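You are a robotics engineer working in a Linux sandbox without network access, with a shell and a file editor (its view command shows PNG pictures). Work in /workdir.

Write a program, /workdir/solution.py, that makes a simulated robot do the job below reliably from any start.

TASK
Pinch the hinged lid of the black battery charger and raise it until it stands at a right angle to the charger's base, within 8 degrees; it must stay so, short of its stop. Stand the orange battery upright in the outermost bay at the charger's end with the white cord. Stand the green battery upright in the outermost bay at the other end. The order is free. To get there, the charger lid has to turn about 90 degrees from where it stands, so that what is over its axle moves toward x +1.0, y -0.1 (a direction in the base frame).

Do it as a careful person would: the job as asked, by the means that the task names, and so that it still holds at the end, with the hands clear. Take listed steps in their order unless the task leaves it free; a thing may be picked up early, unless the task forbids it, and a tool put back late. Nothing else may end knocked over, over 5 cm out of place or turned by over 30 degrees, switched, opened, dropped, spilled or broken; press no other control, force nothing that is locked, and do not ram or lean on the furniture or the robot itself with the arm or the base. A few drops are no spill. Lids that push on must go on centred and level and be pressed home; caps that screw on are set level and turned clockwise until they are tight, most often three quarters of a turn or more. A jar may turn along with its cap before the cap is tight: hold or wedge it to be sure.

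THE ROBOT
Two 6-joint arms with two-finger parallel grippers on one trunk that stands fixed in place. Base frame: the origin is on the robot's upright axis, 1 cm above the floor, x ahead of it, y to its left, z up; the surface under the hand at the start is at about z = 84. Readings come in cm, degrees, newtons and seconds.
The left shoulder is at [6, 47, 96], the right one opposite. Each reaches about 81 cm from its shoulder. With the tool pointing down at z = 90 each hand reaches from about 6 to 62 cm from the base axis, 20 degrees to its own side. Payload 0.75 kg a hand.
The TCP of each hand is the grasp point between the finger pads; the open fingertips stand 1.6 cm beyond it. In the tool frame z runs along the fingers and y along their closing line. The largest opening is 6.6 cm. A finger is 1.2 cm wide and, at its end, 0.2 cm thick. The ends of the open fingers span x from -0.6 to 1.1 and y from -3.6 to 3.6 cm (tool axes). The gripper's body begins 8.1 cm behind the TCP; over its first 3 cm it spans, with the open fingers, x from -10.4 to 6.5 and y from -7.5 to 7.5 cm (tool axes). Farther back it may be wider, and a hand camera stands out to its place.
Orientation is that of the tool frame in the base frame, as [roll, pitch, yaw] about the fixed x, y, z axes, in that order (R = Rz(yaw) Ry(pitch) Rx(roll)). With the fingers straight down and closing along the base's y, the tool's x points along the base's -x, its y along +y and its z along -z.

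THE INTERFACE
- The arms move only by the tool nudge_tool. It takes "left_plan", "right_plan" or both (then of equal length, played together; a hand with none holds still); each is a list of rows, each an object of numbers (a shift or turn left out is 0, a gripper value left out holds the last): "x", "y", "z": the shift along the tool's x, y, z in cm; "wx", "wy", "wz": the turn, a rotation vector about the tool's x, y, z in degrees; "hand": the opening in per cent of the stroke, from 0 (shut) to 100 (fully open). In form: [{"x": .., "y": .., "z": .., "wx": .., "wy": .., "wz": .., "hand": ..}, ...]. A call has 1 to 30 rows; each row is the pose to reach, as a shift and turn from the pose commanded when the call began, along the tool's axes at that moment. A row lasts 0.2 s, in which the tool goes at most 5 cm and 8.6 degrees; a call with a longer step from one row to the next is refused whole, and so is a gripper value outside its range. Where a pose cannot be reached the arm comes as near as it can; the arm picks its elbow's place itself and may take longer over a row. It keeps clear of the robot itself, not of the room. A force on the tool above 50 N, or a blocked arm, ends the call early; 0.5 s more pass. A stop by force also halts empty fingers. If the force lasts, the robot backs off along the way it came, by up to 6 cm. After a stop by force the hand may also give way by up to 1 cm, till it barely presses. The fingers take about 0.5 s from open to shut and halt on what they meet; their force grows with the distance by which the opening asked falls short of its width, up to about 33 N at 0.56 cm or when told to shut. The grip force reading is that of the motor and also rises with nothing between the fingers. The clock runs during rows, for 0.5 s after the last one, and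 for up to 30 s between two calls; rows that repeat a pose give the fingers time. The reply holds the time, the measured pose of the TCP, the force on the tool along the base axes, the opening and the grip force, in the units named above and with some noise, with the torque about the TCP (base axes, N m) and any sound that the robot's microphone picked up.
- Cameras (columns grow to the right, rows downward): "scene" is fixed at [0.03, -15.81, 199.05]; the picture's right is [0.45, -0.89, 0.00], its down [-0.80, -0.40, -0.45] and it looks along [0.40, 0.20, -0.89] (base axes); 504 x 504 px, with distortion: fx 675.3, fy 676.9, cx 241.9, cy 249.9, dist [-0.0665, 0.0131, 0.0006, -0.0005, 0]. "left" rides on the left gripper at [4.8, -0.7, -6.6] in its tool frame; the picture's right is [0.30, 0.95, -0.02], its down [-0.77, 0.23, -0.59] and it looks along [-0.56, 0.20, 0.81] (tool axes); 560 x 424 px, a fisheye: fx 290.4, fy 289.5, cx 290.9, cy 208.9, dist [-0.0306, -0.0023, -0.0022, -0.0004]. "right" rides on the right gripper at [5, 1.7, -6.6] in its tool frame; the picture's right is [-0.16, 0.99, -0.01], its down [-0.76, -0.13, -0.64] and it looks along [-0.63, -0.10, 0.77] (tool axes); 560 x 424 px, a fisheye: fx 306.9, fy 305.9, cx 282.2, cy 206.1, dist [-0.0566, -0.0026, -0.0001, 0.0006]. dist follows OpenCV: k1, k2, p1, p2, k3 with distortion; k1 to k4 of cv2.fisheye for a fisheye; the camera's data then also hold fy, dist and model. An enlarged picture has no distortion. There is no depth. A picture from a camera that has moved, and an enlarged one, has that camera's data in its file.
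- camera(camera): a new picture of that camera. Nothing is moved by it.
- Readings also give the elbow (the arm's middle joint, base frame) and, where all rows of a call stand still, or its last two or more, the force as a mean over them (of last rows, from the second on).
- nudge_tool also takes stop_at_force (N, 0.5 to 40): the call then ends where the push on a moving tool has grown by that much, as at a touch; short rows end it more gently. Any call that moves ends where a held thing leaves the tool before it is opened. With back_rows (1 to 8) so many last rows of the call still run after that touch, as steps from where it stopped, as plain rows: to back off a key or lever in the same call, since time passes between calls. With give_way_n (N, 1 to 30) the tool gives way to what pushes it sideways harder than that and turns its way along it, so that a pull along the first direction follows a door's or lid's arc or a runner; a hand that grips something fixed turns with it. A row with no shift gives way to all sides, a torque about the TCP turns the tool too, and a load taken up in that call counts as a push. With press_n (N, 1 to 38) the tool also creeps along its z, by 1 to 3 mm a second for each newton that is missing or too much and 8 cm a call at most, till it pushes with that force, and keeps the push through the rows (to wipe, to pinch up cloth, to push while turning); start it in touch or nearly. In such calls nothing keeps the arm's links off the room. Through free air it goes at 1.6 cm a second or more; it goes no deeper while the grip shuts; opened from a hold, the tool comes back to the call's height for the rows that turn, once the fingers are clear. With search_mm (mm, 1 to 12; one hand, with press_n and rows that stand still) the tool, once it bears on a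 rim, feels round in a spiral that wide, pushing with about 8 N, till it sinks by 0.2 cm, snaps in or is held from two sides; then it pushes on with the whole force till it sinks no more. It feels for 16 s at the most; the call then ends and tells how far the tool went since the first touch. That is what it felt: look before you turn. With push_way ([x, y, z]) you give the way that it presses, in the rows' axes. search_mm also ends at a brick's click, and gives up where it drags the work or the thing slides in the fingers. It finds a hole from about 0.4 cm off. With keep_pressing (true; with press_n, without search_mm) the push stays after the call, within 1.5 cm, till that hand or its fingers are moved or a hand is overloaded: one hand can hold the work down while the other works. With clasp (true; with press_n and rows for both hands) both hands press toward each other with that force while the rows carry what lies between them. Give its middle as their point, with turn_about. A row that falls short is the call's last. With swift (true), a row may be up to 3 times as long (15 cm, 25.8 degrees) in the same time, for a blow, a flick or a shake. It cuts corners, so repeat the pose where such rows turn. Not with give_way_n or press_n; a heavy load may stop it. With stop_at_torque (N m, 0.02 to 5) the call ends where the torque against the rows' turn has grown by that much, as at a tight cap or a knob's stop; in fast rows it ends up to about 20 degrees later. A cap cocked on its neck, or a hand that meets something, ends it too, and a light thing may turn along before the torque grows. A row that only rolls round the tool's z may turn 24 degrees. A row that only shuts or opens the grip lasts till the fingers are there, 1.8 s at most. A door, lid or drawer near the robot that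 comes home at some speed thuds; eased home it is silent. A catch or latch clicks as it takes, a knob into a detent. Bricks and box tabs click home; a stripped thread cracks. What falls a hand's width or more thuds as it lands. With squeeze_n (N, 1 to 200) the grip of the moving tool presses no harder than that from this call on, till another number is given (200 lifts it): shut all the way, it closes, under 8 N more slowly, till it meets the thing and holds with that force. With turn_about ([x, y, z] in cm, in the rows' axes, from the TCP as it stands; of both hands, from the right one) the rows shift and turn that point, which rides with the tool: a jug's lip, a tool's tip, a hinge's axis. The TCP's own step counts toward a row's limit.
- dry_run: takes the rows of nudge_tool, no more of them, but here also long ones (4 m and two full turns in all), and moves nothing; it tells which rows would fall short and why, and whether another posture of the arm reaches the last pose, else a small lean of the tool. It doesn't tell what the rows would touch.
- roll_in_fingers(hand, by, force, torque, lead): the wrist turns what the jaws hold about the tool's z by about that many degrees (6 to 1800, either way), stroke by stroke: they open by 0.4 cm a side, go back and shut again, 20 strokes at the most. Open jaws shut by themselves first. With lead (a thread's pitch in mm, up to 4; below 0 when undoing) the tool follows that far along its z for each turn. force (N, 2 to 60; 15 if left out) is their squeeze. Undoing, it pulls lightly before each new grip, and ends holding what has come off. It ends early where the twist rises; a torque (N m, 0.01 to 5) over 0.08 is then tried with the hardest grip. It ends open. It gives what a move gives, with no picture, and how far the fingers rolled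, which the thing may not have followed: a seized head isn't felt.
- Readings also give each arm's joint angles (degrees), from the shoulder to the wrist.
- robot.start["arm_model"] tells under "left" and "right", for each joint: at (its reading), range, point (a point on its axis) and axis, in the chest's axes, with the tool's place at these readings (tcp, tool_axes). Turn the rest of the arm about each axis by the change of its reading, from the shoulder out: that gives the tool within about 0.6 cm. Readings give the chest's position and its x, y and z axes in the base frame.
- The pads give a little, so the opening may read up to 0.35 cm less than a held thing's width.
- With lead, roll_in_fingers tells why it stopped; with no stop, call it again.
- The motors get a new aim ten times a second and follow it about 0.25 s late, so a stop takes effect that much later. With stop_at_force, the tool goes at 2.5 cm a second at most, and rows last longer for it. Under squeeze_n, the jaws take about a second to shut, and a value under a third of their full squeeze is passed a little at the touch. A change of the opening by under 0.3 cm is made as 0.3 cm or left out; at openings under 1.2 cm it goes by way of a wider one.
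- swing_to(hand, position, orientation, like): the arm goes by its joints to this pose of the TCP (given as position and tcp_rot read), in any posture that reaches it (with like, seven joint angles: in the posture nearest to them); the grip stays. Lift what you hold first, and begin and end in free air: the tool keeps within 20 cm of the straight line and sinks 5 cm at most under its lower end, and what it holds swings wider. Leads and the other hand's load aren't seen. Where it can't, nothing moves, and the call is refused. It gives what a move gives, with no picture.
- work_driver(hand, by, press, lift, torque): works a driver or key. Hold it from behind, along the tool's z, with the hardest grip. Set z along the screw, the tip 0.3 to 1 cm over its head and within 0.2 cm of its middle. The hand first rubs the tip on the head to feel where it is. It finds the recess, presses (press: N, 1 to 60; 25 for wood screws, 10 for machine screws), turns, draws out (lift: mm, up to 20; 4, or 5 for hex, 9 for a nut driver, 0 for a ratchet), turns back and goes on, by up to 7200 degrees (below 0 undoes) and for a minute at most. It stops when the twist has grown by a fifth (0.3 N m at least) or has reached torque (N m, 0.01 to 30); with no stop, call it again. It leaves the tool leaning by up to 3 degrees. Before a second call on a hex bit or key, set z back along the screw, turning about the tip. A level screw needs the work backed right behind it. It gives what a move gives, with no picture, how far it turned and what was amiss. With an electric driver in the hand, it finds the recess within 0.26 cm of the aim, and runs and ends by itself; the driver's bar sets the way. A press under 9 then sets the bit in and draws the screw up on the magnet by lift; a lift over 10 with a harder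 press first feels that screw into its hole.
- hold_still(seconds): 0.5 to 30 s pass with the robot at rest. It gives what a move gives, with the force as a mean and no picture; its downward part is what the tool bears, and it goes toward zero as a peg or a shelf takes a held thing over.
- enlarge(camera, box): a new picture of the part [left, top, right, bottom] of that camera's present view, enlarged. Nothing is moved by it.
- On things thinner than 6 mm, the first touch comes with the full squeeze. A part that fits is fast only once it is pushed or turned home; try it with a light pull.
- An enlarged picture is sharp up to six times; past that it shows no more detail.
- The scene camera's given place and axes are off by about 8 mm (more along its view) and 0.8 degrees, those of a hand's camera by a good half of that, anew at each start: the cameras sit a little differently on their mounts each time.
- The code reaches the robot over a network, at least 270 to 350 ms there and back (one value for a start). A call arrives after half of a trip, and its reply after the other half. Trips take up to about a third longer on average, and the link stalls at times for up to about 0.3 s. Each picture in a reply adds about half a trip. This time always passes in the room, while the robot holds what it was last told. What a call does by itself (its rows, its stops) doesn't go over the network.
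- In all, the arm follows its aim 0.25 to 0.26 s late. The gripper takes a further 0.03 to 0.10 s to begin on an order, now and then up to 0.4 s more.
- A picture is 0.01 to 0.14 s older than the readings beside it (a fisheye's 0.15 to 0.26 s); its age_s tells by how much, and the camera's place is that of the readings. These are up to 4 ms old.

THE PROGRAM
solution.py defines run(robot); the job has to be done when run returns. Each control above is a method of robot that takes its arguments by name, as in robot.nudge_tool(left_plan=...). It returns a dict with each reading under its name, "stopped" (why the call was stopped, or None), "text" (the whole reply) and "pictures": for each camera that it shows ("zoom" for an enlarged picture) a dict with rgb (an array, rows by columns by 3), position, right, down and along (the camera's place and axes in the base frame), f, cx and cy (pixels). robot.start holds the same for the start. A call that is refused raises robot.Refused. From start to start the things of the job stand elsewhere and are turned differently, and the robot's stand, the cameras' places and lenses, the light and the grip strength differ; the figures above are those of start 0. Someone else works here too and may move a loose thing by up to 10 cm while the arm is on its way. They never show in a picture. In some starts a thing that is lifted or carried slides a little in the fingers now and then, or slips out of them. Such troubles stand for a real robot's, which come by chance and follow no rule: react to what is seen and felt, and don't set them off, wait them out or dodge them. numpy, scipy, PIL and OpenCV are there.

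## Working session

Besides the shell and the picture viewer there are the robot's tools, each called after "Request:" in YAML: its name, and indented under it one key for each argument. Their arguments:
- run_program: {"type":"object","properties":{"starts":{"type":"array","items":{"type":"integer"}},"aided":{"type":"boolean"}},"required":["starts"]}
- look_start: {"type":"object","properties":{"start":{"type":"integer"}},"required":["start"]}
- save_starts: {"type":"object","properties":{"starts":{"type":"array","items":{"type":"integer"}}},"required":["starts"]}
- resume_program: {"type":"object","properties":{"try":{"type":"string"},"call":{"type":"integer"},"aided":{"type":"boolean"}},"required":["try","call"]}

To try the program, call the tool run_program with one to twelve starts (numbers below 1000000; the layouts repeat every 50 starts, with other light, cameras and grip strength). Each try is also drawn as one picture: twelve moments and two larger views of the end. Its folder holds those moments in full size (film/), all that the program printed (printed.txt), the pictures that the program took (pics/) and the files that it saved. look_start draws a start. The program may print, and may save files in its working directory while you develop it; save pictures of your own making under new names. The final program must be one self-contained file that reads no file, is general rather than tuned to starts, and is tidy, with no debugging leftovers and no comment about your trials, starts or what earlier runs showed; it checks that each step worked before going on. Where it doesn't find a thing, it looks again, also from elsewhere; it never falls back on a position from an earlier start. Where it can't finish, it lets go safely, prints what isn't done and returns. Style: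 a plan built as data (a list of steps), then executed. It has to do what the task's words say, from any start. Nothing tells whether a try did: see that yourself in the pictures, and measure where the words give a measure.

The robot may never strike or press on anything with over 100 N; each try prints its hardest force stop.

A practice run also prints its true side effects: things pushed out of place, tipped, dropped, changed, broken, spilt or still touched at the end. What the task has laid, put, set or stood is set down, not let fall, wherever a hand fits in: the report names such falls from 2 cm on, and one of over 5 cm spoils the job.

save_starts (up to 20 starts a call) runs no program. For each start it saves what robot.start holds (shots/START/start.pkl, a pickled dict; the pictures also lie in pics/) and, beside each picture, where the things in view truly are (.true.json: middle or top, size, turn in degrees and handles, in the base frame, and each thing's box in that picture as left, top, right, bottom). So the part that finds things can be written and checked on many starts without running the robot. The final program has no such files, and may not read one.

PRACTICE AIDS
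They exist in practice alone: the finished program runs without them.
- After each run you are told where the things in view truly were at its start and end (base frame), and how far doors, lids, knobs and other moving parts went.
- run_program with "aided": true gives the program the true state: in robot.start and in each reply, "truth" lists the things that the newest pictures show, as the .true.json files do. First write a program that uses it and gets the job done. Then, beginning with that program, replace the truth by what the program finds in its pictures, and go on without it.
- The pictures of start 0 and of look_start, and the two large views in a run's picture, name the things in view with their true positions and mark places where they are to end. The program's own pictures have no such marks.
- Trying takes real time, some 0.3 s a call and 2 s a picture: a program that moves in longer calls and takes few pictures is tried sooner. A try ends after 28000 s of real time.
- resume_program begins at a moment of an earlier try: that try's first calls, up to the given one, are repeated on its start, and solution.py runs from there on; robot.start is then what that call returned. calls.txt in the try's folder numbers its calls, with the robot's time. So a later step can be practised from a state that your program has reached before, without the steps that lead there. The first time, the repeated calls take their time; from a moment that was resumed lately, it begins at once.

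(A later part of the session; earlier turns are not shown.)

Request:
run_program:
  starts: [120,217,310,408,514,623,735,804,926,1012,1139,1227]

```text
start 120: the program ran to its end; ended at 651 s after 364 calls; force stops 0; side effects: none; picture: runs/021_start120/film.png
truly, at the start (base frame, cm): charger lid middle [45.9, 4.1, 93.0], turned to -0.0 degrees (shut 0.0, open 100.0); rechargeable battery middle [31.0, 21.0, 88.3], turned -26.0 degrees; first charger bay top [45.1, 7.7, 87.0], turned -93.0 degrees; rechargeable battery middle [39.4, -16.8, 88.3], turned -170.0 degrees; fourth charger bay top [44.8, 0.6, 87.0], turned -93.0 degrees; battery charger cord middle [47.7, -0.4, 89.2]; battery charger middle [45.0, 4.2, 89.2], turned -93.0 degrees; battery charger plug middle [50.0, -5.7, 87.9], turned -94.0 degrees; torch crank middle [58.7, -7.7, 92.2], turned to 0.0 degrees (shut 0.0, open 360.0); dynamo torch middle [62.0, -8.6, 88.3], turned -52.0 degrees; torch switch middle [63.8, -10.8, 90.6], slid to 0.0 (shut 0.0, open 0.8); linen napkin middle [65.5, 16.2, 85.9], its own corners [[52.2, 28.4, 85.8], [53.4, 2.9, 85.8], [78.8, 4.3, 85.8], [77.4, 29.3, 85.8]], 98% lying open
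truly, at the end (base frame, cm): charger lid middle [49.8, 4.9, 95.7], turned to 87.1 degrees (shut 0.0, open 100.0); rechargeable battery middle [46.3, 8.6, 89.5], turned 9.0 degrees; first charger bay top [46.3, 8.6, 87.0], turned -92.0 degrees; rechargeable battery middle [46.1, 1.4, 89.5], turned -130.0 degrees; fourth charger bay top [46.1, 1.4, 87.0], turned -92.0 degrees; first charger contact middle [49.1, 8.6, 96.7], slid to -0.0 (shut 0.0, open 0.4); soap flaker crank middle [58.5, -34.5, 95.6], turned to 0.0 degrees (shut 0.0, open 360.0); second charger contact middle [49.1, 6.2, 96.7], slid to -0.0 (shut 0.0, open 0.4); third charger contact middle [49.0, 3.8, 96.7], slid to -0.0 (shut 0.0, open 0.4); battery charger middle [46.2, 5.0, 89.2], turned -92.0 degrees; fourth charger contact middle [48.9, 1.4, 96.7], slid to -0.0 (shut 0.0, open 0.4); battery charger plug middle [51.9, -4.8, 87.8], turned -91.0 degrees; torch crank middle [58.7, -7.7, 92.2], turned to 0.0 degrees (shut 0.0, open 360.0); battery charger cord middle [49.0, 0.4, 88.3]; flake drawer middle [66.3, -34.9, 88.5], slid to 0.0 (shut 0.0, open 8.0)
truly, parts that move: charger lid turns from 0 (shut) to 100 (open) degrees: -0 at the start, -0 to 87.3 on the way, 87.1 at the end; torch crank turns from 0 (shut) to 360 (open) degrees: 0 at the start, 0 to 0 on the way, 0 at the end; torch switch slides from 0 (shut) to 8 (open) mm: 0 at the start, 0 to 0 on the way, 0 at the end; flake drawer slides from 0 (shut) to 80 (open) mm: 0 at the start, 0 to 0 on the way, 0 at the end; soap flaker crank turns from 0 (shut) to 360 (open) degrees: 0 at the start, 0 to 0 on the way, 0 at the end; first charger contact slides from 0 (shut) to 4 (open) mm: -0 at the start, -0 to -0 on the way, -0 at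 the end; third charger contact slides from 0 (shut) to 4 (open) mm: -0 at the start, -0 to 0.4 on the way, -0 at the end; fourth charger contact slides from 0 (shut) to 4 (open) mm: -0 at the start, -0 to -0 on the way, -0 at the end
lid 87.0 wall 1032

start 217: the program ran to its end; ended at 374 s after 207 calls; force stops 0; side effects: none; picture: runs/021_start217/film.png
truly, at the start (base frame, cm): charger lid middle [49.7, -4.3, 91.7], turned to -0.0 degrees (shut 0.0, open 100.0); rechargeable battery middle [37.0, 14.7, 87.0], turned 111.0 degrees; first charger bay top [49.0, -0.6, 85.7], turned -95.0 degrees; rechargeable battery middle [41.6, -17.1, 87.0], turned -119.0 degrees; fourth charger bay top [48.5, -7.8, 85.7], turned -95.0 degrees; battery charger cord middle [51.3, -8.9, 88.1]; battery charger middle [48.8, -4.2, 87.9], turned -95.0 degrees; battery charger plug middle [52.8, -14.7, 86.6], turned -101.0 degrees; torch crank middle [62.6, -14.5, 91.0], turned to 0.0 degrees (shut 0.0, open 360.0); torch switch middle [64.2, -20.2, 89.3], slid to 0.0 (shut 0.0, open 0.8); dynamo torch middle [64.4, -17.4, 87.0], turned -94.0 degrees
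truly, at the end (base frame, cm): charger lid middle [52.7, -4.9, 94.5], turned to 88.3 degrees (shut 0.0, open 100.0); rechargeable battery middle [49.4, -0.9, 88.2], turned 119.0 degrees; first charger bay top [49.4, -0.9, 85.7], turned -96.0 degrees; rechargeable battery middle [48.7, -8.0, 88.2], turned -150.0 degrees; fourth charger bay top [48.7, -8.1, 85.7], turned -96.0 degrees; fourth charger contact middle [51.6, -8.4, 95.4], slid to -0.0 (shut 0.0, open 0.4); battery charger plug middle [54.2, -15.0, 86.5], turned -97.0 degrees; soap flaker crank middle [61.2, -43.2, 94.3], turned to 0.0 degrees (shut 0.0, open 360.0); third charger contact middle [51.8, -6.0, 95.4], slid to -0.0 (shut 0.0, open 0.4); battery charger cord middle [51.5, -9.5, 87.1]; second charger contact middle [52.1, -3.6, 95.4], slid to -0.0 (shut 0.0, open 0.4); battery charger middle [49.0, -4.5, 87.9], turned -96.0 degrees; first charger contact middle [52.3, -1.2, 95.4], slid to -0.0 (shut 0.0, open 0.4); torch switch middle [64.2, -20.2, 89.3], slid to 0.0 (shut 0.0, open 0.8); torch crank middle [62.6, -14.5, 91.0], turned to 0.0 degrees (shut 0.0, open 360.0); dynamo torch middle [64.4, -17.4, 87.0], turned -94.0 degrees
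truly, parts that move: charger lid turns from 0 (shut) to 100 (open) degrees: -0 at the start, -0 to 88.4 on the way, 88.3 at the end; torch crank turns from 0 (shut) to 360 (open) degrees: 0 at the start, 0 to 0 on the way, 0 at the end; torch switch slides from 0 (shut) to 8 (open) mm: 0 at the start, 0 to 0 on the way, 0 at the end; soap flaker crank turns from 0 (shut) to 360 (open) degrees: 0 at the start, 0 to 0 on the way, 0 at the end; first charger contact slides from 0 (shut) to 4 (open) mm: -0 at the start, -0 to -0 on the way, -0 at the end; flake drawer slides from 0 (shut) to 80 (open) mm: 0 at the start, 0 to 0 on the way, 0 at the end; fourth charger contact slides from 0 (shut) to 4 (open) mm: -0 at the start, -0 to -0 on the way, -0 at the end; stain spray trigger turns from 0 (shut) to 18 (open) degrees: -0 at the start, -0 to -0 on the way, -0 at the end
lid 88.2 wall 631

start 310: the program ran to its end; ended at 512 s after 297 calls; force stops 0; side effects: none; picture: runs/021_start310/film.png
truly, at the start (base frame, cm): charger lid middle [47.1, 1.7, 92.6], turned to -0.0 degrees (shut 0.0, open 100.0); rechargeable battery middle [45.8, 10.1, 87.9], turned 106.0 degrees; first charger bay top [46.4, 5.4, 86.6], turned -94.0 degrees; rechargeable battery middle [30.7, -20.9, 87.9], turned 5.0 degrees; fourth charger bay top [45.9, -1.8, 86.6], turned -94.0 degrees; battery charger plug middle [49.8, -8.5, 87.5], turned -105.0 degrees; battery charger middle [46.2, 1.8, 88.8], turned -94.0 degrees; battery charger cord middle [48.7, -2.6, 89.1]; torch crank middle [59.1, -8.9, 91.9], turned to 0.0 degrees (shut 0.0, open 360.0); soap flaker crank middle [58.9, -37.1, 95.2], turned to 0.0 degrees (shut 0.0, open 360.0); torch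 switch middle [63.0, -13.4, 90.2], slid to 0.0 (shut 0.0, open 0.8); dynamo torch middle [62.0, -10.8, 87.9], turned -69.0 degrees
truly, at the end (base frame, cm): charger lid middle [49.9, 1.8, 95.4], turned to 89.0 degrees (shut 0.0, open 100.0); rechargeable battery middle [46.4, 5.6, 89.1], turned 138.0 degrees; first charger bay top [46.4, 5.6, 86.6], turned -93.0 degrees; rechargeable battery middle [46.0, -1.6, 89.1], turned 55.0 degrees; fourth charger bay top [46.0, -1.6, 86.6], turned -93.0 degrees; soap flaker crank middle [58.9, -37.1, 95.2], turned to 0.0 degrees (shut 0.0, open 360.0); first charger contact middle [49.4, 5.4, 96.3], slid to -0.0 (shut 0.0, open 0.4); second charger contact middle [49.2, 3.0, 96.3], slid to -0.0 (shut 0.0, open 0.4); battery charger plug middle [51.4, -8.0, 87.4], turned -94.0 degrees; fourth charger contact middle [48.9, -1.8, 96.3], slid to -0.0 (shut 0.0, open 0.4); third charger contact middle [49.1, 0.6, 96.3], slid to -0.0 (shut 0.0, open 0.4); battery charger middle [46.2, 2.0, 88.8], turned -93.0 degrees; battery charger cord middle [48.8, -2.7, 87.9]; torch crank middle [59.1, -8.9, 91.9], turned to 0.0 degrees (shut 0.0, open 360.0); torch switch middle [63.0, -13.4, 90.2], slid to 0.0 (shut 0.0, open 0.8); flake drawer middle [66.7, -37.7, 88.1], slid to 0.0 (shut 0.0, open 8.0)
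truly, parts that move: charger lid turns from 0 (shut) to 100 (open) degrees: -0 at the start, -0 to 89.3 on the way, 89 at the end; torch crank turns from 0 (shut) to 360 (open) degrees: 0 at the start, 0 to 0 on the way, 0 at the end; soap flaker crank turns from 0 (shut) to 360 (open) degrees: 0 at the start, 0 to 0 on the way, 0 at the end; torch switch slides from 0 (shut) to 8 (open) mm: 0 at the start, 0 to 0 on the way, 0 at the end; flake drawer slides from 0 (shut) to 80 (open) mm: 0 at the start, 0 to 0 on the way, 0 at the end; first charger contact slides from 0 (shut) to 4 (open) mm: -0 at the start, -0 to -0 on the way, -0 at the end; fourth charger contact slides from 0 (shut) to 4 (open) mm: -0 at the start, -0 to -0 on the way, -0 at the end; second charger contact slides from 0 (shut) to 4 (open) mm: -0 at the start, -0 to -0 on the way, -0 at the end
lid 89.2 wall 837

start 408: the program ran to its end; ended at 350 s after 187 calls; force stops 0; side effects: none; picture: runs/021_start408/film.png
truly, at the start (base frame, cm): charger lid middle [47.7, 1.9, 91.8], turned to -0.0 degrees (shut 0.0, open 100.0); rechargeable battery middle [36.9, 18.6, 87.1], turned -128.0 degrees; rechargeable battery middle [39.7, -19.5, 87.1], turned -96.0 degrees; fourth charger bay top [46.4, -1.6, 85.8], turned -95.0 degrees; battery charger cord middle [49.4, -2.5, 88.7]; battery charger middle [46.7, 2.0, 88.0], turned -95.0 degrees; battery charger plug middle [50.0, -8.0, 86.6], turned -101.0 degrees; torch switch middle [56.9, -16.7, 89.4], slid to 0.0 (shut 0.0, open 0.8); torch crank middle [60.4, -11.8, 91.1], turned to 0.0 degrees (shut 0.0, open 360.0); dynamo torch middle [59.3, -15.1, 87.1], turned -146.0 degrees; linen napkin middle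 [67.7, 13.5, 84.7], its own corners [[54.7, 26.1, 84.7], [55.2, 0.5, 84.7], [80.6, 1.2, 84.7], [80.0, 26.2, 84.7]], 98% lying open; soap flaker crank middle [59.2, -37.1, 94.4], turned to 0.0 degrees (shut 0.0, open 360.0)
truly, at the end (base frame, cm): charger lid middle [50.5, 1.7, 94.6], turned to 89.3 degrees (shut 0.0, open 100.0); rechargeable battery middle [47.1, 5.6, 88.3], turned -111.0 degrees; first charger bay top [47.2, 5.6, 85.8], turned -96.0 degrees; rechargeable battery middle [46.4, -1.5, 88.3], turned -45.0 degrees; fourth charger bay top [46.4, -1.5, 85.8], turned -96.0 degrees; soap flaker crank middle [59.2, -37.1, 94.4], turned to 0.0 degrees (shut 0.0, open 360.0); first charger contact middle [50.1, 5.3, 95.6], slid to -0.0 (shut 0.0, open 0.4); torch switch middle [56.9, -16.7, 89.4], slid to 0.0 (shut 0.0, open 0.8); second charger contact middle [49.9, 2.9, 95.6], slid to -0.0 (shut 0.0, open 0.4); battery charger plug middle [50.1, -8.0, 86.6], turned -100.0 degrees; fourth charger contact middle [49.4, -1.8, 95.6], slid to -0.0 (shut 0.0, open 0.4); third charger contact middle [49.6, 0.6, 95.6], slid to -0.0 (shut 0.0, open 0.4); battery charger cord middle [49.5, -2.6, 88.7]; dynamo torch middle [59.3, -15.1, 87.1], turned -146.0 degrees; battery charger middle [46.8, 2.1, 88.0], turned -96.0 degrees; torch crank middle [60.4, -11.8, 91.1], turned to 0.0 degrees (shut 0.0, open 360.0)
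truly, parts that move: charger lid turns from 0 (shut) to 100 (open) degrees: -0 at the start, -0 to 89.3 on the way, 89.3 at the end; torch switch slides from 0 (shut) to 8 (open) mm: 0 at the start, 0 to 0 on the way, 0 at the end; torch crank turns from 0 (shut) to 360 (open) degrees: 0 at the start, 0 to 0 on the way, 0 at the end; soap flaker crank turns from 0 (shut) to 360 (open) degrees: 0 at the start, 0 to 0 on the way, 0 at the end; flake drawer slides from 0 (shut) to 80 (open) mm: 0 at the start, 0 to 0 on the way, 0 at the end; first charger contact slides from 0 (shut) to 4 (open) mm: -0 at the start, -0 to -0 on the way, -0 at the end; third charger contact slides from 0 (shut) to 4 (open) mm: -0 at the start, -0 to -0 on the way, -0 at the end; stain spray trigger turns from 0 (shut) to 18 (open) degrees: -0 at the start, -0 to -0 on the way, -0 at the end
lid 89.1 wall 572

start 514: the program ran to its end; ended at 454 s after 248 calls; force stops 0; side effects: none; picture: runs/021_start514/film.png
truly, at the start (base frame, cm): charger lid middle [44.7, 4.3, 92.9], turned to -0.0 degrees (shut 0.0, open 100.0); rechargeable battery middle [41.2, 13.2, 88.2], turned -159.0 degrees; first charger bay top [43.9, 8.0, 86.9], turned -93.0 degrees; rechargeable battery middle [39.3, -20.2, 88.2], turned -14.0 degrees; fourth charger bay top [43.6, 0.8, 86.9], turned -93.0 degrees; battery charger middle [43.7, 4.4, 89.1], turned -93.0 degrees; battery charger cord middle [46.6, -0.4, 88.9]; battery charger plug middle [49.1, -5.9, 87.8], turned -93.0 degrees; torch crank middle [58.0, -4.3, 92.1], turned to 0.0 degrees (shut 0.0, open 360.0); torch switch middle [61.0, -9.4, 90.5], slid to 0.0 (shut 0.0, open 0.8); dynamo torch middle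 [60.5, -6.6, 88.2], turned -79.0 degrees; soap flaker crank middle [57.2, -34.3, 95.5], turned to 0.0 degrees (shut 0.0, open 360.0)
truly, at the end (base frame, cm): charger lid middle [47.7, 4.2, 95.6], turned to 91.0 degrees (shut 0.0, open 100.0); rechargeable battery middle [44.3, 8.0, 89.4], turned -130.0 degrees; first charger bay top [44.2, 8.1, 86.9], turned -95.0 degrees; rechargeable battery middle [43.6, 0.9, 89.4], turned 25.0 degrees; fourth charger bay top [43.6, 0.9, 86.9], turned -95.0 degrees; soap flaker crank middle [57.2, -34.3, 95.5], turned to 0.0 degrees (shut 0.0, open 360.0); first charger contact middle [47.3, 7.8, 96.6], slid to -0.0 (shut 0.0, open 0.4); second charger contact middle [47.1, 5.4, 96.6], slid to -0.0 (shut 0.0, open 0.4); third charger contact middle [46.9, 3.0, 96.6], slid to -0.0 (shut 0.0, open 0.4); battery charger middle [43.9, 4.5, 89.1], turned -95.0 degrees; battery charger plug middle [49.1, -5.9, 87.8], turned -93.0 degrees; fourth charger contact middle [46.7, 0.6, 96.6], slid to -0.0 (shut 0.0, open 0.4); battery charger cord middle [46.6, -0.4, 88.9]; flake drawer middle [65.0, -34.7, 88.4], slid to 0.0 (shut 0.0, open 8.0); torch switch middle [61.0, -9.4, 90.5], slid to 0.0 (shut 0.0, open 0.8); torch crank middle [58.0, -4.3, 92.1], turned to 0.0 degrees (shut 0.0, open 360.0)
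truly, parts that move: charger lid turns from 0 (shut) to 100 (open) degrees: -0 at the start, -0 to 91 on the way, 91 at the end; torch crank turns from 0 (shut) to 360 (open) degrees: 0 at the start, 0 to 0 on the way, 0 at the end; torch switch slides from 0 (shut) to 8 (open) mm: 0 at the start, 0 to 0 on the way, 0 at the end; soap flaker crank turns from 0 (shut) to 360 (open) degrees: 0 at the start, 0 to 0 on the way, 0 at the end; flake drawer slides from 0 (shut) to 80 (open) mm: 0 at the start, 0 to 0 on the way, 0 at the end; first charger contact slides from 0 (shut) to 4 (open) mm: -0 at the start, -0 to -0 on the way, -0 at the end; third charger contact slides from 0 (shut) to 4 (open) mm: -0 at the start, -0 to -0 on the way, -0 at the end; fourth charger contact slides from 0 (shut) to 4 (open) mm: -0 at the start, -0 to -0 on the way, -0 at the end
lid 90.8 wall 667

start 623: the program ran to its end; ended at 404 s after 226 calls; force stops 0; side effects: none; picture: runs/021_start623/film.png
truly, at the start (base frame, cm): charger lid middle [51.1, -5.8, 92.3], turned to -0.0 degrees (shut 0.0, open 100.0); rechargeable battery middle [42.1, 8.9, 87.7], turned 164.0 degrees; first charger bay top [50.6, -2.1, 86.3], turned -96.0 degrees; rechargeable battery middle [44.1, -17.0, 87.7], turned -76.0 degrees; fourth charger bay top [49.8, -9.2, 86.3], turned -96.0 degrees; battery charger middle [50.2, -5.7, 88.6], turned -96.0 degrees; battery charger cord middle [52.7, -10.6, 88.4]; battery charger plug middle [54.9, -16.2, 87.3], turned -97.0 degrees; torch crank middle [65.2, -17.8, 91.6], turned to 0.0 degrees (shut 0.0, open 360.0)
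truly, at the end (base frame, cm): charger lid middle [53.9, -6.0, 95.1], turned to 90.3 degrees (shut 0.0, open 100.0); rechargeable battery middle [50.5, -2.0, 88.9], turned -171.0 degrees; first charger bay top [50.5, -2.1, 86.3], turned -96.0 degrees; rechargeable battery middle [49.7, -9.2, 88.9], turned -46.0 degrees; fourth charger bay top [49.8, -9.2, 86.3], turned -96.0 degrees; fourth charger contact middle [52.8, -9.5, 96.1], slid to -0.0 (shut 0.0, open 0.4); battery charger plug middle [54.9, -16.2, 87.3], turned -97.0 degrees; third charger contact middle [53.0, -7.2, 96.1], slid to -0.0 (shut 0.0, open 0.4); battery charger cord middle [52.7, -10.6, 88.4]; soap flaker crank middle [61.1, -45.1, 94.9], turned to 0.0 degrees (shut 0.0, open 360.0); second charger contact middle [53.3, -4.8, 96.1], slid to -0.0 (shut 0.0, open 0.4); battery charger middle [50.2, -5.6, 88.6], turned -96.0 degrees; first charger contact middle [53.6, -2.4, 96.1], slid to -0.0 (shut 0.0, open 0.4); torch switch middle [65.4, -23.8, 90.0], slid to 0.0 (shut 0.0, open 0.8); torch crank middle [65.2, -17.8, 91.6], turned to 0.0 degrees (shut 0.0, open 360.0); dynamo torch middle [66.3, -21.1, 87.6], turned -108.0 degrees
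truly, parts that move: charger lid turns from 0 (shut) to 100 (open) degrees: -0 at the start, -0 to 90.3 on the way, 90.3 at the end; torch crank turns from 0 (shut) to 360 (open) degrees: 0 at the start, 0 to 0 on the way, 0 at the end; torch switch slides from 0 (shut) to 8 (open) mm: 0 at the start, 0 to 0 on the way, 0 at the end; soap flaker crank turns from 0 (shut) to 360 (open) degrees: 0 at the start, 0 to 0 on the way, 0 at the end; stain spray trigger turns from 0 (shut) to 18 (open) degrees: -0 at the start, -0 to -0 on the way, -0 at the end; flake drawer slides from 0 (shut) to 80 (open) mm: 0 at the start, 0 to 0 on the way, 0 at the end; fourth charger contact slides from 0 (shut) to 4 (open) mm: -0 at the start, -0 to -0 on the way, -0 at the end; first charger contact slides from 0 (shut) to 4 (open) mm: -0 at the start, -0 to -0 on the way, -0 at the end
lid 90.6 wall 627

start 735: the program ran to its end; ended at 373 s after 194 calls; force stops 0; side effects: none; picture: runs/021_start735/film.png
truly, at the start (base frame, cm): charger lid middle [52.7, 2.0, 92.1], turned to -0.0 degrees (shut 0.0, open 100.0); rechargeable battery middle [38.6, 19.0, 87.4], turned 78.0 degrees; first charger bay top [52.1, 5.7, 86.1], turned -97.0 degrees; rechargeable battery middle [47.0, -17.9, 87.4], turned -131.0 degrees; fourth charger bay top [51.3, -1.5, 86.1], turned -97.0 degrees; battery charger plug middle [56.4, -8.5, 87.0], turned -97.0 degrees; battery charger cord middle [54.3, -2.9, 88.2]; battery charger middle [51.7, 2.1, 88.3], turned -97.0 degrees; torch crank middle [66.8, -12.0, 91.4], turned to 0.0 degrees (shut 0.0, open 360.0); soap flaker crank middle [62.6, -37.4, 94.7], turned to 0.0 degrees (shut 0.0, open 360.0);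 torch switch middle [71.1, -16.2, 89.7], slid to 0.0 (shut 0.0, open 0.8); dynamo torch middle [69.8, -13.6, 87.4], turned -64.0 degrees
truly, at the end (base frame, cm): charger lid middle [55.7, 1.7, 94.9], turned to 89.4 degrees (shut 0.0, open 100.0); rechargeable battery middle [52.4, 5.5, 88.6], turned 84.0 degrees; first charger bay top [52.3, 5.6, 86.1], turned -96.0 degrees; rechargeable battery middle [51.6, -1.6, 88.6], turned -103.0 degrees; fourth charger bay top [51.6, -1.6, 86.1], turned -96.0 degrees; soap flaker crank middle [62.6, -37.4, 94.7], turned to 0.0 degrees (shut 0.0, open 360.0); first charger contact middle [55.3, 5.3, 95.8], slid to -0.0 (shut 0.0, open 0.4); second charger contact middle [55.1, 2.9, 95.8], slid to -0.0 (shut 0.0, open 0.4); battery charger plug middle [56.7, -8.9, 87.0], turned -102.0 degrees; fourth charger contact middle [54.6, -1.9, 95.8], slid to -0.0 (shut 0.0, open 0.4); third charger contact middle [54.8, 0.5, 95.8], slid to -0.0 (shut 0.0, open 0.4); battery charger middle [52.0, 2.0, 88.3], turned -96.0 degrees; battery charger cord middle [54.4, -2.9, 87.6]
truly, parts that move: charger lid turns from 0 (shut) to 100 (open) degrees: -0 at the start, -0 to 89.5 on the way, 89.4 at the end; torch crank turns from 0 (shut) to 360 (open) degrees: 0 at the start, 0 to 0 on the way, 0 at the end; soap flaker crank turns from 0 (shut) to 360 (open) degrees: 0 at the start, 0 to 0 on the way, 0 at the end; torch switch slides from 0 (shut) to 8 (open) mm: 0 at the start, 0 to 0 on the way, 0 at the end; flake drawer slides from 0 (shut) to 80 (open) mm: 0 at the start, 0 to 0 on the way, 0 at the end; fourth charger contact slides from 0 (shut) to 4 (open) mm: -0 at the start, -0 to -0 on the way, -0 at the end; stain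 spray trigger turns from 0 (shut) to 18 (open) degrees: -0 at the start, -0 to -0 on the way, -0 at the end; first charger contact slides from 0 (shut) to 4 (open) mm: -0 at the start, -0 to -0 on the way, -0 at the end
lid 89.3 wall 612

start 804: the program ran to its end; ended at 488 s after 290 calls; force stops 0; side effects: none; picture: runs/021_start804/film.png
truly, at the start (base frame, cm): charger lid middle [46.1, 2.4, 91.3], turned to -0.0 degrees (shut 0.0, open 100.0); rechargeable battery middle [32.8, 21.2, 86.6], turned 94.0 degrees; rechargeable battery middle [29.3, -14.8, 86.6], turned -60.0 degrees; fourth charger bay top [45.3, -1.2, 85.3], turned -88.0 degrees; battery charger cord middle [48.4, -2.2, 87.4]; battery charger middle [45.1, 2.4, 87.5], turned -88.0 degrees; battery charger plug middle [51.4, -7.4, 86.2], turned -88.0 degrees; torch crank middle [59.7, -5.9, 90.6], turned to 0.0 degrees (shut 0.0, open 360.0); torch switch middle [62.2, -11.2, 88.9], slid to 0.0 (shut 0.0, open 0.8); dynamo torch middle [62.0, -8.4, 86.6], turned -84.0 degrees
truly, at the end (base frame, cm): charger lid middle [49.3, 2.7, 94.1], turned to 90.8 degrees (shut 0.0, open 100.0); rechargeable battery middle [45.3, 6.1, 87.8], turned 113.0 degrees; first charger bay top [45.3, 6.2, 85.3], turned -88.0 degrees; rechargeable battery middle [45.6, -1.0, 87.8], turned -41.0 degrees; fourth charger bay top [45.6, -1.0, 85.3], turned -88.0 degrees; first charger contact middle [48.4, 6.3, 95.0], slid to -0.0 (shut 0.0, open 0.4); second charger contact middle [48.5, 3.9, 95.0], slid to -0.0 (shut 0.0, open 0.4); soap flaker crank middle [61.9, -35.0, 93.9], turned to 0.0 degrees (shut 0.0, open 360.0); third charger contact middle [48.6, 1.5,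 95.0], slid to -0.0 (shut 0.0, open 0.4); fourth charger contact middle [48.7, -0.9, 95.0], slid to -0.0 (shut 0.0, open 0.4); battery charger plug middle [51.4, -7.4, 86.2], turned -91.0 degrees; battery charger middle [45.5, 2.6, 87.5], turned -88.0 degrees; battery charger cord middle [48.7, -1.9, 87.4]; torch switch middle [62.2, -11.2, 88.9], slid to 0.0 (shut 0.0, open 0.8); torch crank middle [59.7, -5.9, 90.6], turned to 0.0 degrees (shut 0.0, open 360.0); scrubbing brush middle [53.1, 63.2, 86.0], turned -15.0 degrees
truly, parts that move: charger lid turns from 0 (shut) to 100 (open) degrees: -0 at the start, -0 to 90.9 on the way, 90.8 at the end; torch crank turns from 0 (shut) to 360 (open) degrees: 0 at the start, 0 to 0 on the way, 0 at the end; torch switch slides from 0 (shut) to 8 (open) mm: 0 at the start, 0 to 0 on the way, 0 at the end; soap flaker crank turns from 0 (shut) to 360 (open) degrees: 0 at the start, 0 to 0 on the way, 0 at the end; stain spray trigger turns from 0 (shut) to 18 (open) degrees: -0 at the start, -0 to -0 on the way, -0 at the end; first charger contact slides from 0 (shut) to 4 (open) mm: -0 at the start, -0 to -0 on the way, -0 at the end; flake drawer slides from 0 (shut) to 80 (open) mm: 0 at the start, 0 to 0 on the way, 0 at the end; fourth charger contact slides from 0 (shut) to 4 (open) mm: -0 at the start, -0 to -0 on the way, -0 at the end
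lid 91.5 wall 731

start 926: the program ran to its end; ended at 445 s after 267 calls; force stops 0; side effects: none; picture: runs/021_start926/film.png
truly, at the start (base frame, cm): charger lid middle [44.0, -1.0, 92.5], turned to -0.0 degrees (shut 0.0, open 100.0); rechargeable battery middle [36.1, 11.4, 87.8], turned 22.0 degrees; first charger bay top [43.2, 2.6, 86.5], turned -92.0 degrees; rechargeable battery middle [27.0, -14.2, 87.8], turned 8.0 degrees; fourth charger bay top [43.0, -4.6, 86.5], turned -92.0 degrees; battery charger cord middle [46.0, -5.8, 88.6]; battery charger middle [43.1, -1.0, 88.7], turned -92.0 degrees; battery charger plug middle [48.6, -11.2, 87.4], turned -92.0 degrees; torch crank middle [59.2, -7.9, 91.7], turned to 0.0 degrees (shut 0.0, open 360.0); torch switch middle [59.5, -13.9, 90.1], slid to 0.0 (shut 0.0, open 0.8); dynamo torch middle [60.3, -11.1, 87.8], turned -107.0 degrees; linen napkin middle [63.5, 11.3, 85.4], its own corners [[50.1, 23.4, 85.3], [51.6, -2.2, 85.3], [76.9, -0.5, 85.3], [75.3, 24.5, 85.3]], 98% lying open; soap flaker crank middle [57.0, -39.5, 95.1], turned to 0.0 degrees (shut 0.0, open 360.0)
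truly, at the end (base frame, cm): charger lid middle [47.0, -0.8, 95.3], turned to 92.4 degrees (shut 0.0, open 100.0); rechargeable battery middle [43.6, 3.3, 89.0], turned 41.0 degrees; first charger bay top [43.6, 3.2, 86.5], turned -97.0 degrees; rechargeable battery middle [42.6, -3.9, 89.0], turned 20.0 degrees; fourth charger bay top [42.7, -3.9, 86.5], turned -97.0 degrees; soap flaker crank middle [57.0, -39.5, 95.1], turned to 0.0 degrees (shut 0.0, open 360.0); fourth charger contact middle [45.8, -4.3, 96.2], slid to -0.0 (shut 0.0, open 0.4); battery charger plug middle [48.3, -11.1, 87.4], turned -95.0 degrees; first charger contact middle [46.8, 2.8, 96.2], slid to -0.0 (shut 0.0, open 0.4); third charger contact middle [46.1, -1.9, 96.2], slid to -0.0 (shut 0.0, open 0.4); battery charger cord middle [45.7, -5.5, 88.3]; second charger contact middle [46.5, 0.5, 96.2], slid to -0.0 (shut 0.0, open 0.4); battery charger middle [43.1, -0.3, 88.7], turned -97.0 degrees; torch switch middle [59.5, -13.9, 90.1], slid to 0.0 (shut 0.0, open 0.8); scrubbing brush middle [56.5, 54.7, 87.2], turned -83.0 degrees; torch crank middle [59.2, -7.9, 91.7], turned to 0.0 degrees (shut 0.0, open 360.0)
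truly, parts that move: charger lid turns from 0 (shut) to 100 (open) degrees: -0 at the start, -0 to 92.4 on the way, 92.4 at the end; torch crank turns from 0 (shut) to 360 (open) degrees: 0 at the start, 0 to 0 on the way, 0 at the end; torch switch slides from 0 (shut) to 8 (open) mm: 0 at the start, 0 to 0 on the way, 0 at the end; soap flaker crank turns from 0 (shut) to 360 (open) degrees: 0 at the start, 0 to 0 on the way, 0 at the end; flake drawer slides from 0 (shut) to 80 (open) mm: 0 at the start, 0 to 0 on the way, 0 at the end; fourth charger contact slides from 0 (shut) to 4 (open) mm: -0 at the start, -0 to -0 on the way, -0 at the end; stain spray trigger turns from 0 (shut) to 18 (open) degrees: -0 at the start, -0 to -0 on the way, -0 at the end; first charger contact slides from 0 (shut) to 4 (open) mm: -0 at the start, -0 to -0 on the way, -0 at the end
lid 92.7 wall 663

start 1012: the program ran to its end; ended at 472 s after 274 calls; force stops 0; side effects: none; picture: runs/021_start1012/film.png
truly, at the start (base frame, cm): charger lid middle [45.3, 3.1, 91.5], turned to -0.0 degrees (shut 0.0, open 100.0); rechargeable battery middle [38.8, 13.6, 86.8], turned 122.0 degrees; rechargeable battery middle [26.5, -14.1, 86.8], turned 74.0 degrees; fourth charger bay top [44.2, -0.5, 85.5], turned -91.0 degrees; battery charger middle [44.3, 3.1, 87.7], turned -91.0 degrees; battery charger cord middle [47.3, -1.6, 87.5]; battery charger plug middle [50.0, -7.0, 86.4], turned -92.0 degrees; torch crank middle [58.3, -4.8, 90.7], turned to 0.0 degrees (shut 0.0, open 360.0); torch switch middle [60.6, -10.4, 89.1], slid to 0.0 (shut 0.0, open 0.8); dynamo torch middle [60.5, -7.5, 86.8], turned -88.0 degrees; soap flaker crank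 middle [58.8, -35.2, 94.1], turned to 0.0 degrees (shut 0.0, open 360.0); linen napkin middle [64.6, 15.6, 84.4], its own corners [[51.0, 27.6, 84.3], [52.8, 2.1, 84.3], [78.1, 4.0, 84.3], [76.2, 29.0, 84.3]], 98% lying open
truly, at the end (base frame, cm): charger lid middle [48.2, 2.9, 94.2], turned to 89.5 degrees (shut 0.0, open 100.0); rechargeable battery middle [44.7, 6.5, 88.0], turned 135.0 degrees; first charger bay top [44.6, 6.6, 85.5], turned -92.0 degrees; rechargeable battery middle [44.2, -0.5, 88.0], turned 102.0 degrees; fourth charger bay top [44.3, -0.6, 85.5], turned -92.0 degrees; soap flaker crank middle [58.8, -35.2, 94.1], turned to 0.0 degrees (shut 0.0, open 360.0); first charger contact middle [47.6, 6.5, 95.2], slid to -0.0 (shut 0.0, open 0.4); second charger contact middle [47.5, 4.1, 95.2], slid to -0.0 (shut 0.0, open 0.4); third charger contact middle [47.4, 1.7, 95.2], slid to -0.0 (shut 0.0, open 0.4); battery charger plug middle [50.0, -7.0, 86.4], turned -92.0 degrees; fourth charger contact middle [47.3, -0.7, 95.2], slid to -0.0 (shut 0.0, open 0.4); battery charger middle [44.4, 3.0, 87.7], turned -92.0 degrees; battery charger cord middle [47.4, -1.6, 87.6]; torch switch middle [60.6, -10.4, 89.1], slid to 0.0 (shut 0.0, open 0.8); flake drawer middle [66.5, -35.4, 87.0], slid to 0.0 (shut 0.0, open 8.0); torch crank middle [58.3, -4.8, 90.7], turned to 0.0 degrees (shut 0.0, open 360.0)
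truly, parts that move: charger lid turns from 0 (shut) to 100 (open) degrees: -0 at the start, -0 to 89.5 on the way, 89.5 at the end; torch crank turns from 0 (shut) to 360 (open) degrees: 0 at the start, 0 to 0 on the way, 0 at the end; torch switch slides from 0 (shut) to 8 (open) mm: 0 at the start, 0 to 0 on the way, 0 at the end; soap flaker crank turns from 0 (shut) to 360 (open) degrees: 0 at the start, 0 to 0 on the way, 0 at the end; flake drawer slides from 0 (shut) to 80 (open) mm: 0 at the start, 0 to 0 on the way, 0 at the end; fourth charger contact slides from 0 (shut) to 4 (open) mm: -0 at the start, -0 to -0 on the way, -0 at the end; third charger contact slides from 0 (shut) to 4 (open) mm: -0 at the start, -0 to -0 on the way, -0 at the end; second charger contact slides from 0 (shut) to 4 (open) mm: -0 at the start, -0 to -0 on the way, -0 at the end
lid 89.2 wall 681

start 1139: the program ran to its end; ended at 368 s after 199 calls; force stops 0; side effects: none; picture: runs/021_start1139/film.png
truly, at the start (base frame, cm): charger lid middle [49.4, 2.3, 91.7], turned to -0.0 degrees (shut 0.0, open 100.0); rechargeable battery middle [39.5, 15.1, 87.0], turned 12.0 degrees; first charger bay top [48.1, 5.8, 85.7], turned -85.0 degrees; rechargeable battery middle [46.0, -20.8, 87.0], turned -16.0 degrees; fourth charger bay top [48.8, -1.4, 85.7], turned -85.0 degrees; battery charger cord middle [51.9, -2.1, 87.5]; battery charger plug middle [55.3, -7.3, 86.6], turned -87.0 degrees; battery charger middle [48.4, 2.2, 87.9], turned -85.0 degrees; soap flaker crank middle [67.0, -34.3, 94.3], turned to 0.0 degrees (shut 0.0, open 360.0); torch crank middle [68.5, -5.3, 91.0], turned to 0.0 degrees (shut 0.0, open 360.0); torch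 switch middle [69.1, -11.2, 89.3], slid to 0.0 (shut 0.0, open 0.8); dynamo torch middle [69.8, -8.4, 87.0], turned -104.0 degrees
truly, at the end (base frame, cm): charger lid middle [52.0, 2.5, 94.5], turned to 90.8 degrees (shut 0.0, open 100.0); rechargeable battery middle [48.0, 5.9, 88.2], turned 27.0 degrees; first charger bay top [48.0, 5.9, 85.7], turned -87.0 degrees; rechargeable battery middle [48.3, -1.2, 88.2], turned 12.0 degrees; fourth charger bay top [48.4, -1.3, 85.7], turned -87.0 degrees; first charger contact middle [51.1, 6.1, 95.4], slid to -0.0 (shut 0.0, open 0.4); second charger contact middle [51.2, 3.7, 95.4], slid to -0.0 (shut 0.0, open 0.4); third charger contact middle [51.4, 1.3, 95.4], slid to -0.0 (shut 0.0, open 0.4); fourth charger contact middle [51.5, -1.1, 95.4], slid to -0.0 (shut 0.0, open 0.4); soap flaker crank middle [67.0, -34.3, 94.3], turned to 0.0 degrees (shut 0.0, open 360.0); battery charger middle [48.2, 2.3, 87.9], turned -87.0 degrees; battery charger plug middle [55.1, -7.1, 86.6], turned -84.0 degrees; battery charger cord middle [51.6, -2.2, 87.5]
truly, parts that move: charger lid turns from 0 (shut) to 100 (open) degrees: -0 at the start, -0 to 91.8 on the way, 90.8 at the end; soap flaker crank turns from 0 (shut) to 360 (open) degrees: 0 at the start, 0 to 0 on the way, 0 at the end; torch crank turns from 0 (shut) to 360 (open) degrees: 0 at the start, 0 to 0 on the way, 0 at the end; torch switch slides from 0 (shut) to 8 (open) mm: 0 at the start, 0 to 0 on the way, 0 at the end; stain spray trigger turns from 0 (shut) to 18 (open) degrees: -0 at the start, -0 to -0 on the way, -0 at the end; first charger contact slides from 0 (shut) to 4 (open) mm: -0 at the start, -0 to -0 on the way, -0 at the end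; flake drawer slides from 0 (shut) to 80 (open) mm: 0 at the start, 0 to 0 on the way, 0 at the end; fourth charger contact slides from 0 (shut) to 4 (open) mm: -0 at the start, -0 to -0 on the way, -0 at the end
lid 91.5 wall 602

start 1227: the program ran to its end; ended at 437 s after 254 calls; force stops 0; side effects: none; picture: runs/021_start1227/film.png
truly, at the start (base frame, cm): charger lid middle [50.6, 3.3, 92.4], turned to -0.0 degrees (shut 0.0, open 100.0); rechargeable battery middle [39.7, 22.7, 87.7], turned 82.0 degrees; first charger bay top [49.3, 6.7, 86.4], turned -84.0 degrees; rechargeable battery middle [36.2, -17.7, 87.7], turned 129.0 degrees; fourth charger bay top [50.1, -0.4, 86.4], turned -84.0 degrees; battery charger middle [49.7, 3.2, 88.6], turned -84.0 degrees; battery charger cord middle [53.3, -1.1, 88.5]; battery charger plug middle [56.6, -6.1, 87.3], turned -84.0 degrees; torch crank middle [62.0, -10.8, 91.7], turned to 0.0 degrees (shut 0.0, open 360.0); torch switch middle [61.8, -16.7, 90.0], slid to 0.0 (shut 0.0, open 0.8); dynamo torch middle [62.9, -14.1, 87.7], turned -111.0 degrees
truly, at the end (base frame, cm): charger lid middle [53.4, 3.6, 95.2], turned to 89.3 degrees (shut 0.0, open 100.0); rechargeable battery middle [49.3, 6.8, 88.9], turned 67.0 degrees; first charger bay top [49.3, 6.7, 86.4], turned -83.0 degrees; rechargeable battery middle [50.2, -0.5, 88.9], turned 176.0 degrees; fourth charger bay top [50.1, -0.4, 86.4], turned -83.0 degrees; first charger contact middle [52.2, 7.1, 96.1], slid to -0.0 (shut 0.0, open 0.4); second charger contact middle [52.5, 4.7, 96.1], slid to -0.0 (shut 0.0, open 0.4); third charger contact middle [52.8, 2.3, 96.1], slid to -0.0 (shut 0.0, open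 0.4); torch switch middle [61.8, -16.7, 90.0], slid to 0.0 (shut 0.0, open 0.8); battery charger middle [49.7, 3.2, 88.6], turned -83.0 degrees; fourth charger contact middle [53.1, -0.1, 96.1], slid to -0.0 (shut 0.0, open 0.4); battery charger plug middle [56.6, -6.1, 87.3], turned -84.0 degrees; torch crank middle [62.0, -10.8, 91.7], turned to 0.0 degrees (shut 0.0, open 360.0); soap flaker crank middle [69.1, -32.9, 95.0], turned to 0.0 degrees (shut 0.0, open 360.0); scrubbing brush middle [52.6, 61.6, 87.1], turned -10.0 degrees; dynamo torch middle [62.9, -14.1, 87.7], turned -111.0 degrees
truly, parts that move: charger lid turns from 0 (shut) to 100 (open) degrees: -0 at the start, -0 to 89.3 on the way, 89.3 at the end; torch crank turns from 0 (shut) to 360 (open) degrees: 0 at the start, 0 to 0 on the way, 0 at the end; torch switch slides from 0 (shut) to 8 (open) mm: 0 at the start, 0 to 0 on the way, 0 at the end; soap flaker crank turns from 0 (shut) to 360 (open) degrees: 0 at the start, 0 to 0 on the way, 0 at the end; stain spray trigger turns from 0 (shut) to 18 (open) degrees: -0 at the start, -0 to -0 on the way, -0 at the end; peg jaw turns from 0 (shut) to 20 (open) degrees: -0 at the start, -0 to -0 on the way, -0 at the end; peg jaw turns from 0 (shut) to 20 (open) degrees: -0 at the start, -0 to -0 on the way, -0 at the end; peg jaw turns from 0 (shut) to 20 (open) degrees: -0 at the start, -0 to -0 on the way, -0 at the end
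lid 89.0 wall 680
```

```bash
cd /workdir && for r in runs/021_*; do echo $r $(grep -c MEASURE $r/trace.txt) creeps: $(grep creep $r/trace.txt | awk '{print $3}' | tr '\n' ' ') $(grep -E "PLAN" $r/trace.txt | awk '{print $2,$6}' | tr '\n' ' ') $(grep TROUBLE $r/trace.txt); done; grep -v "fit#" runs/021_start120/trace.txt | grep -E "PLAN|MEASURE|PICKED|SURVEY|creep|TRACK|FOUND" | cut -c1-800
```

```text
runs/021_start1012 10 creeps: 21 20 60 32 left True left True
runs/021_start1139 10 creeps: 10 7 6 16 right False left True left True
runs/021_start120 12 creeps: 6 56 15 15 3 22 right False left True left True
runs/021_start1227 10 creeps: 41 14 13 12 right False left True left True
runs/021_start217 11 creeps: 19 22 11 12 1 right True left True
runs/021_start310 13 creeps: 25 11 15 9 19 39 11 right False left True left True
runs/021_start408 10 creeps: 5 5 7 8 right False left True left True
runs/021_start514 11 creeps: 24 5 13 29 20 right False left True left True
runs/021_start623 11 creeps: 18 10 20 6 5 right False left True left True
runs/021_start735 10 creeps: 9 1 11 8 right False left True left True
runs/021_start804 13 creeps: 33 5 18 1 60 2 24 left True left True
runs/021_start926 11 creeps: 52 24 18 14 14 left True left True
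SURVEY t 12.7 [45.28  4.57 86.12] yaw -0.8 lid 1.0 cord -1 [0.43 0.18]
FOUND t 20.6 orange [ -4.68 -21.28  -0.11] [0. 0. 1.]
FOUND t 23.5 green [-14.73  16.25  -0.15] [0. 0. 1.]
TRACK [45.39  4.62 86.12] yaw -2.4
SURVEY t 105.5 [46.    4.92 86.13] yaw -1.4 lid 83.9 cord -1 [0.43 0.18]
FOUND t 118.0 orange [ -5.56 -21.89  -0.15] [0. 0. 1.]
FOUND t 120.8 green [-15.45  15.61  -0.07] [0. 0. 1.]
TRACK [46.02  4.93 86.13] yaw -1.6
SURVEY t 193.2 [46.08  4.9  85.84] yaw -0.5 lid 85.8 cord -1 [0.43 0.18]
FOUND t 205.6 orange [ -6.22 -21.87  -0.17] [0. 0. 1.]
FOUND t 208.5 green [-15.32  15.85  -0.05] [0. 0. 1.]
TRACK [46.08  4.9  85.84] yaw -0.6
SURVEY t 275.2 [46.04  4.84 85.92] yaw -0.7 lid 87.2 cord -1 [0.43 0.18]
FOUND t 286.6 orange [ -6.22 -21.81  -0.14] [0. 0. 1.]
PLAN right cost 1.90 1.44 False [ 0.37  0.33 -0.87] [-12.   -7.   -0.2] [ 0. -0.  1.]
PICKED right 1.25 [ 45.  20. 106. -12.  24.  13.] [ 0.4  -0.83  0.04]
SURVEY t 329.7 [46.31  5.31 86.12] yaw 0.5 lid 87.1 cord -1 [0.43 0.18]
FOUND t 337.7 orange [-11.96  -6.89  -0.15] [0. 0. 1.]
PLAN left cost 1.47 1.44 True [ 0.25 -0.43 -0.87] [-6.3 -3.6  4.2] [0. 0. 1.]
PICKED left 1.25 [-58.  38.  78. -12.  33.  10.] [-0.05  0.13 -0.37]
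 MEASURE t 371.1 orange h 1.31 miss [61.17 -4.7 ] mm tilt 0.8 held [0.47 0.05 0.46] [-0.5  -0.01 -0.87] 1.25
 MEASURE t 380.9 orange h 0.85 miss [21.12  0.15] mm tilt 0.3 held [0.45 0.08 0.49] [-0.5  -0.01 -0.87] 1.25
  creep 0.7 6 0.3,0.5,8.6 -0.3,0.8,8.9 -0.5,1.0,9.0 -0.5,1.0,9.0 -0.7,0.2,7.1 -0.2,-0.1,5.8
 MEASURE t 394.4 orange h 0.50 miss [ 0.5  -0.91] mm tilt 1.6 held [0.44 0.06 0.5 ] [-0.5  -0.   -0.86] 1.25
  creep 0.7 56 0.6,-1.0,4.9 0.6,-1.0,4.9 0.6,-1.0,4.8 0.6,-1.0,4.8 -0.5,-0.5,5.7 -0.5,-0.5,5.7 -0.8,-0.1,6.0 -0.9,-0.2,6.0 -0.9,-0.2,6.0 -0.2,0.6,6.2 -0.3,0.8,6.3 -0.4,0.8,6.3 -0.3,0.8,6.3 0.8,-0.1,3.1 0.9,-0.2,3.0 0.8,-0.1,3.0 0.8,-0.1,3.0 0.8,-0.1,3.0 0.4,-0.1,3.8 0.4,-0.1,3.8 -0.4,0.8,4.9 -0.4,0.8,4.9 -0.6,0.7,5.0 -0.6,0.8,5.0 -0.9,0.3,4.9 -0.7,-0.1,4.2 -0.6,-0.2,3.7 0.2,-1.3,1.1 0.2,-1.3,1.1 0.5,-1.1,1.1 0.5,-1.1,1.0 0.4,-0.5,1.8 0.1,0.4,3.6 -0.3,0.9,4.5 -0.3,0.9,4.5 -0.3,0.9,4.5 -0.4,0.9,4.5 -0.2,0.7,4.0 -0.2,0.7,4.0 0.6,-0.0,1.9 0.7,-0.0,1.9 0.7,-0.0,1.9 0.7,-0.0,1.8 0.7,-0.0,1.8 -0.0,-0.8,1.7 -0.0,-0.8,1.7 -0.0,-0.8,1.7 -0.0,-0.8,1.7 0.0,-0.7,2.0 0.0,-0.7,2.0 0.0,-0.7,2.0 -1.1,0.5,5.2 -1.1,0.6,5.3 -1.4,0.8,5.2 -0.7,0.0,3.3 -0.2,-0.1,2.3
 MEASURE t 467.6 orange h 0.25 miss [0.1 0.1] mm tilt 2.2 held [0.44 0.05 0.49] [-0.51  0.   -0.86] 1.24
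  creep -0.35 15 0.2,0.2,2.5 0.3,0.3,1.2 0.3,0.3,1.2 0.3,0.3,1.1 0.3,0.3,1.1 0.3,0.3,1.1 0.3,0.3,1.1 0.5,0.4,1.2 0.4,0.4,1.1 0.3,0.0,0.7 -0.1,-0.3,-0.3 -0.3,-0.0,-1.0 -0.3,-0.1,-0.9 -0.2,-0.1,-2.8 0.2,0.1,-5.2
 MEASURE t 489.5 orange h -0.51 miss [ 0.38 -0.07] mm tilt 1.8 held [0.46 0.05 0.47] [-0.5  -0.   -0.86] 1.24
 MEASURE t 494.6 orange h -1.40 miss [-1.19  2.11] mm tilt 1.4 held [0.47 0.05 0.44] [-0.49 -0.   -0.87] 1.24
SURVEY t 509.0 [46.52  5.57 86.1 ] yaw 0.6 lid 86.9 orange[-0.06 -3.63  1.14] [ 0.01 -0.    1.  ] cord -1 [0.43 0.18]
FOUND t 516.0 green [-15.81  15.65  -0.09] [0. 0. 1.]
PLAN left cost 1.21 1.44 True [ 0.28 -0.41 -0.87] [-6.3  3.6  4.2] [0. 0. 1.]
PICKED left 1.24 [-37.   7. 123. -35.  25.  47.] [-1.22 -0.01 -0.15]
 MEASURE t 550.2 green h 1.08 miss [49.94 -4.61] mm tilt 2.3 held [0.32 0.06 0.5 ] [-0.52 -0.01 -0.86] 1.24
 MEASURE t 558.8 green h 0.74 miss [20.14  0.97] mm tilt 3.3 held [0.33 0.05 0.46] [-0.5  -0.02 -0.87] 1.24
  creep 0.7 15 -0.0,-0.5,6.5 -0.2,-0.1,7.0 -0.2,-0.1,7.0 -0.9,0.6,6.9 -0.9,0.6,6.9 -1.3,0.9,7.1 -1.3,0.8,6.9 -0.5,-0.1,4.7 -0.5,-0.1,4.7 0.6,-0.8,2.7 0.5,-0.9,2.7 0.5,-0.9,2.7 0.5,-0.9,2.7 0.5,-0.9,2.7 -0.3,-0.2,4.2
 MEASURE t 583.6 green h 0.38 miss [ 0.48 -1.56] mm tilt 1.0 held [0.33 0.06 0.5 ] [-0.5  -0.   -0.86] 1.23
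  creep 0.7 3 -0.3,-0.7,3.9 -0.3,-0.7,3.9 0.2,0.1,3.5
 MEASURE t 590.6 green h 0.33 miss [0.36 0.37] mm tilt 1.4 held [0.33 0.07 0.5 ] [-0.5   0.   -0.86] 1.23
  creep -0.35 22 0.4,0.5,3.1 0.4,0.5,3.1 0.4,0.5,3.1 0.4,0.5,3.1 0.4,0.5,3.1 0.4,0.5,3.1 0.0,0.1,3.1 -0.2,0.4,3.2 -0.4,0.7,3.4 -0.4,0.7,3.4 -0.6,0.9,3.6 -0.8,0.2,2.4 -0.8,0.2,2.4 -0.8,0.2,2.3 -0.1,-0.6,0.7 -0.1,-0.6,0.5 -0.1,-0.6,-0.3 0.4,-1.2,-1.9 0.0,-1.0,-1.7 0.1,0.6,-1.7 -0.0,0.9,-1.7 0.5,0.3,-4.1
 MEASURE t 621.4 green h -0.35 miss [0.7  0.39] mm tilt 0.8 held [0.33 0.06 0.49] [-0.5  -0.   -0.87] 1.23
 MEASURE t 627.0 green h -1.77 miss [-1.38  2.78] mm tilt 1.5 held [0.36 0.05 0.43] [-0.49  0.01 -0.87] 1.23
SURVEY t 641.1 [46.48  5.48 86.19] yaw 0.4 lid 87.0 green[-0.    3.54  1.15] [-0.01 -0.    1.  ] orange[-0.05 -3.65  1.13] [0.01 0.   1.  ] cord -1 [0.43 0.18]
```

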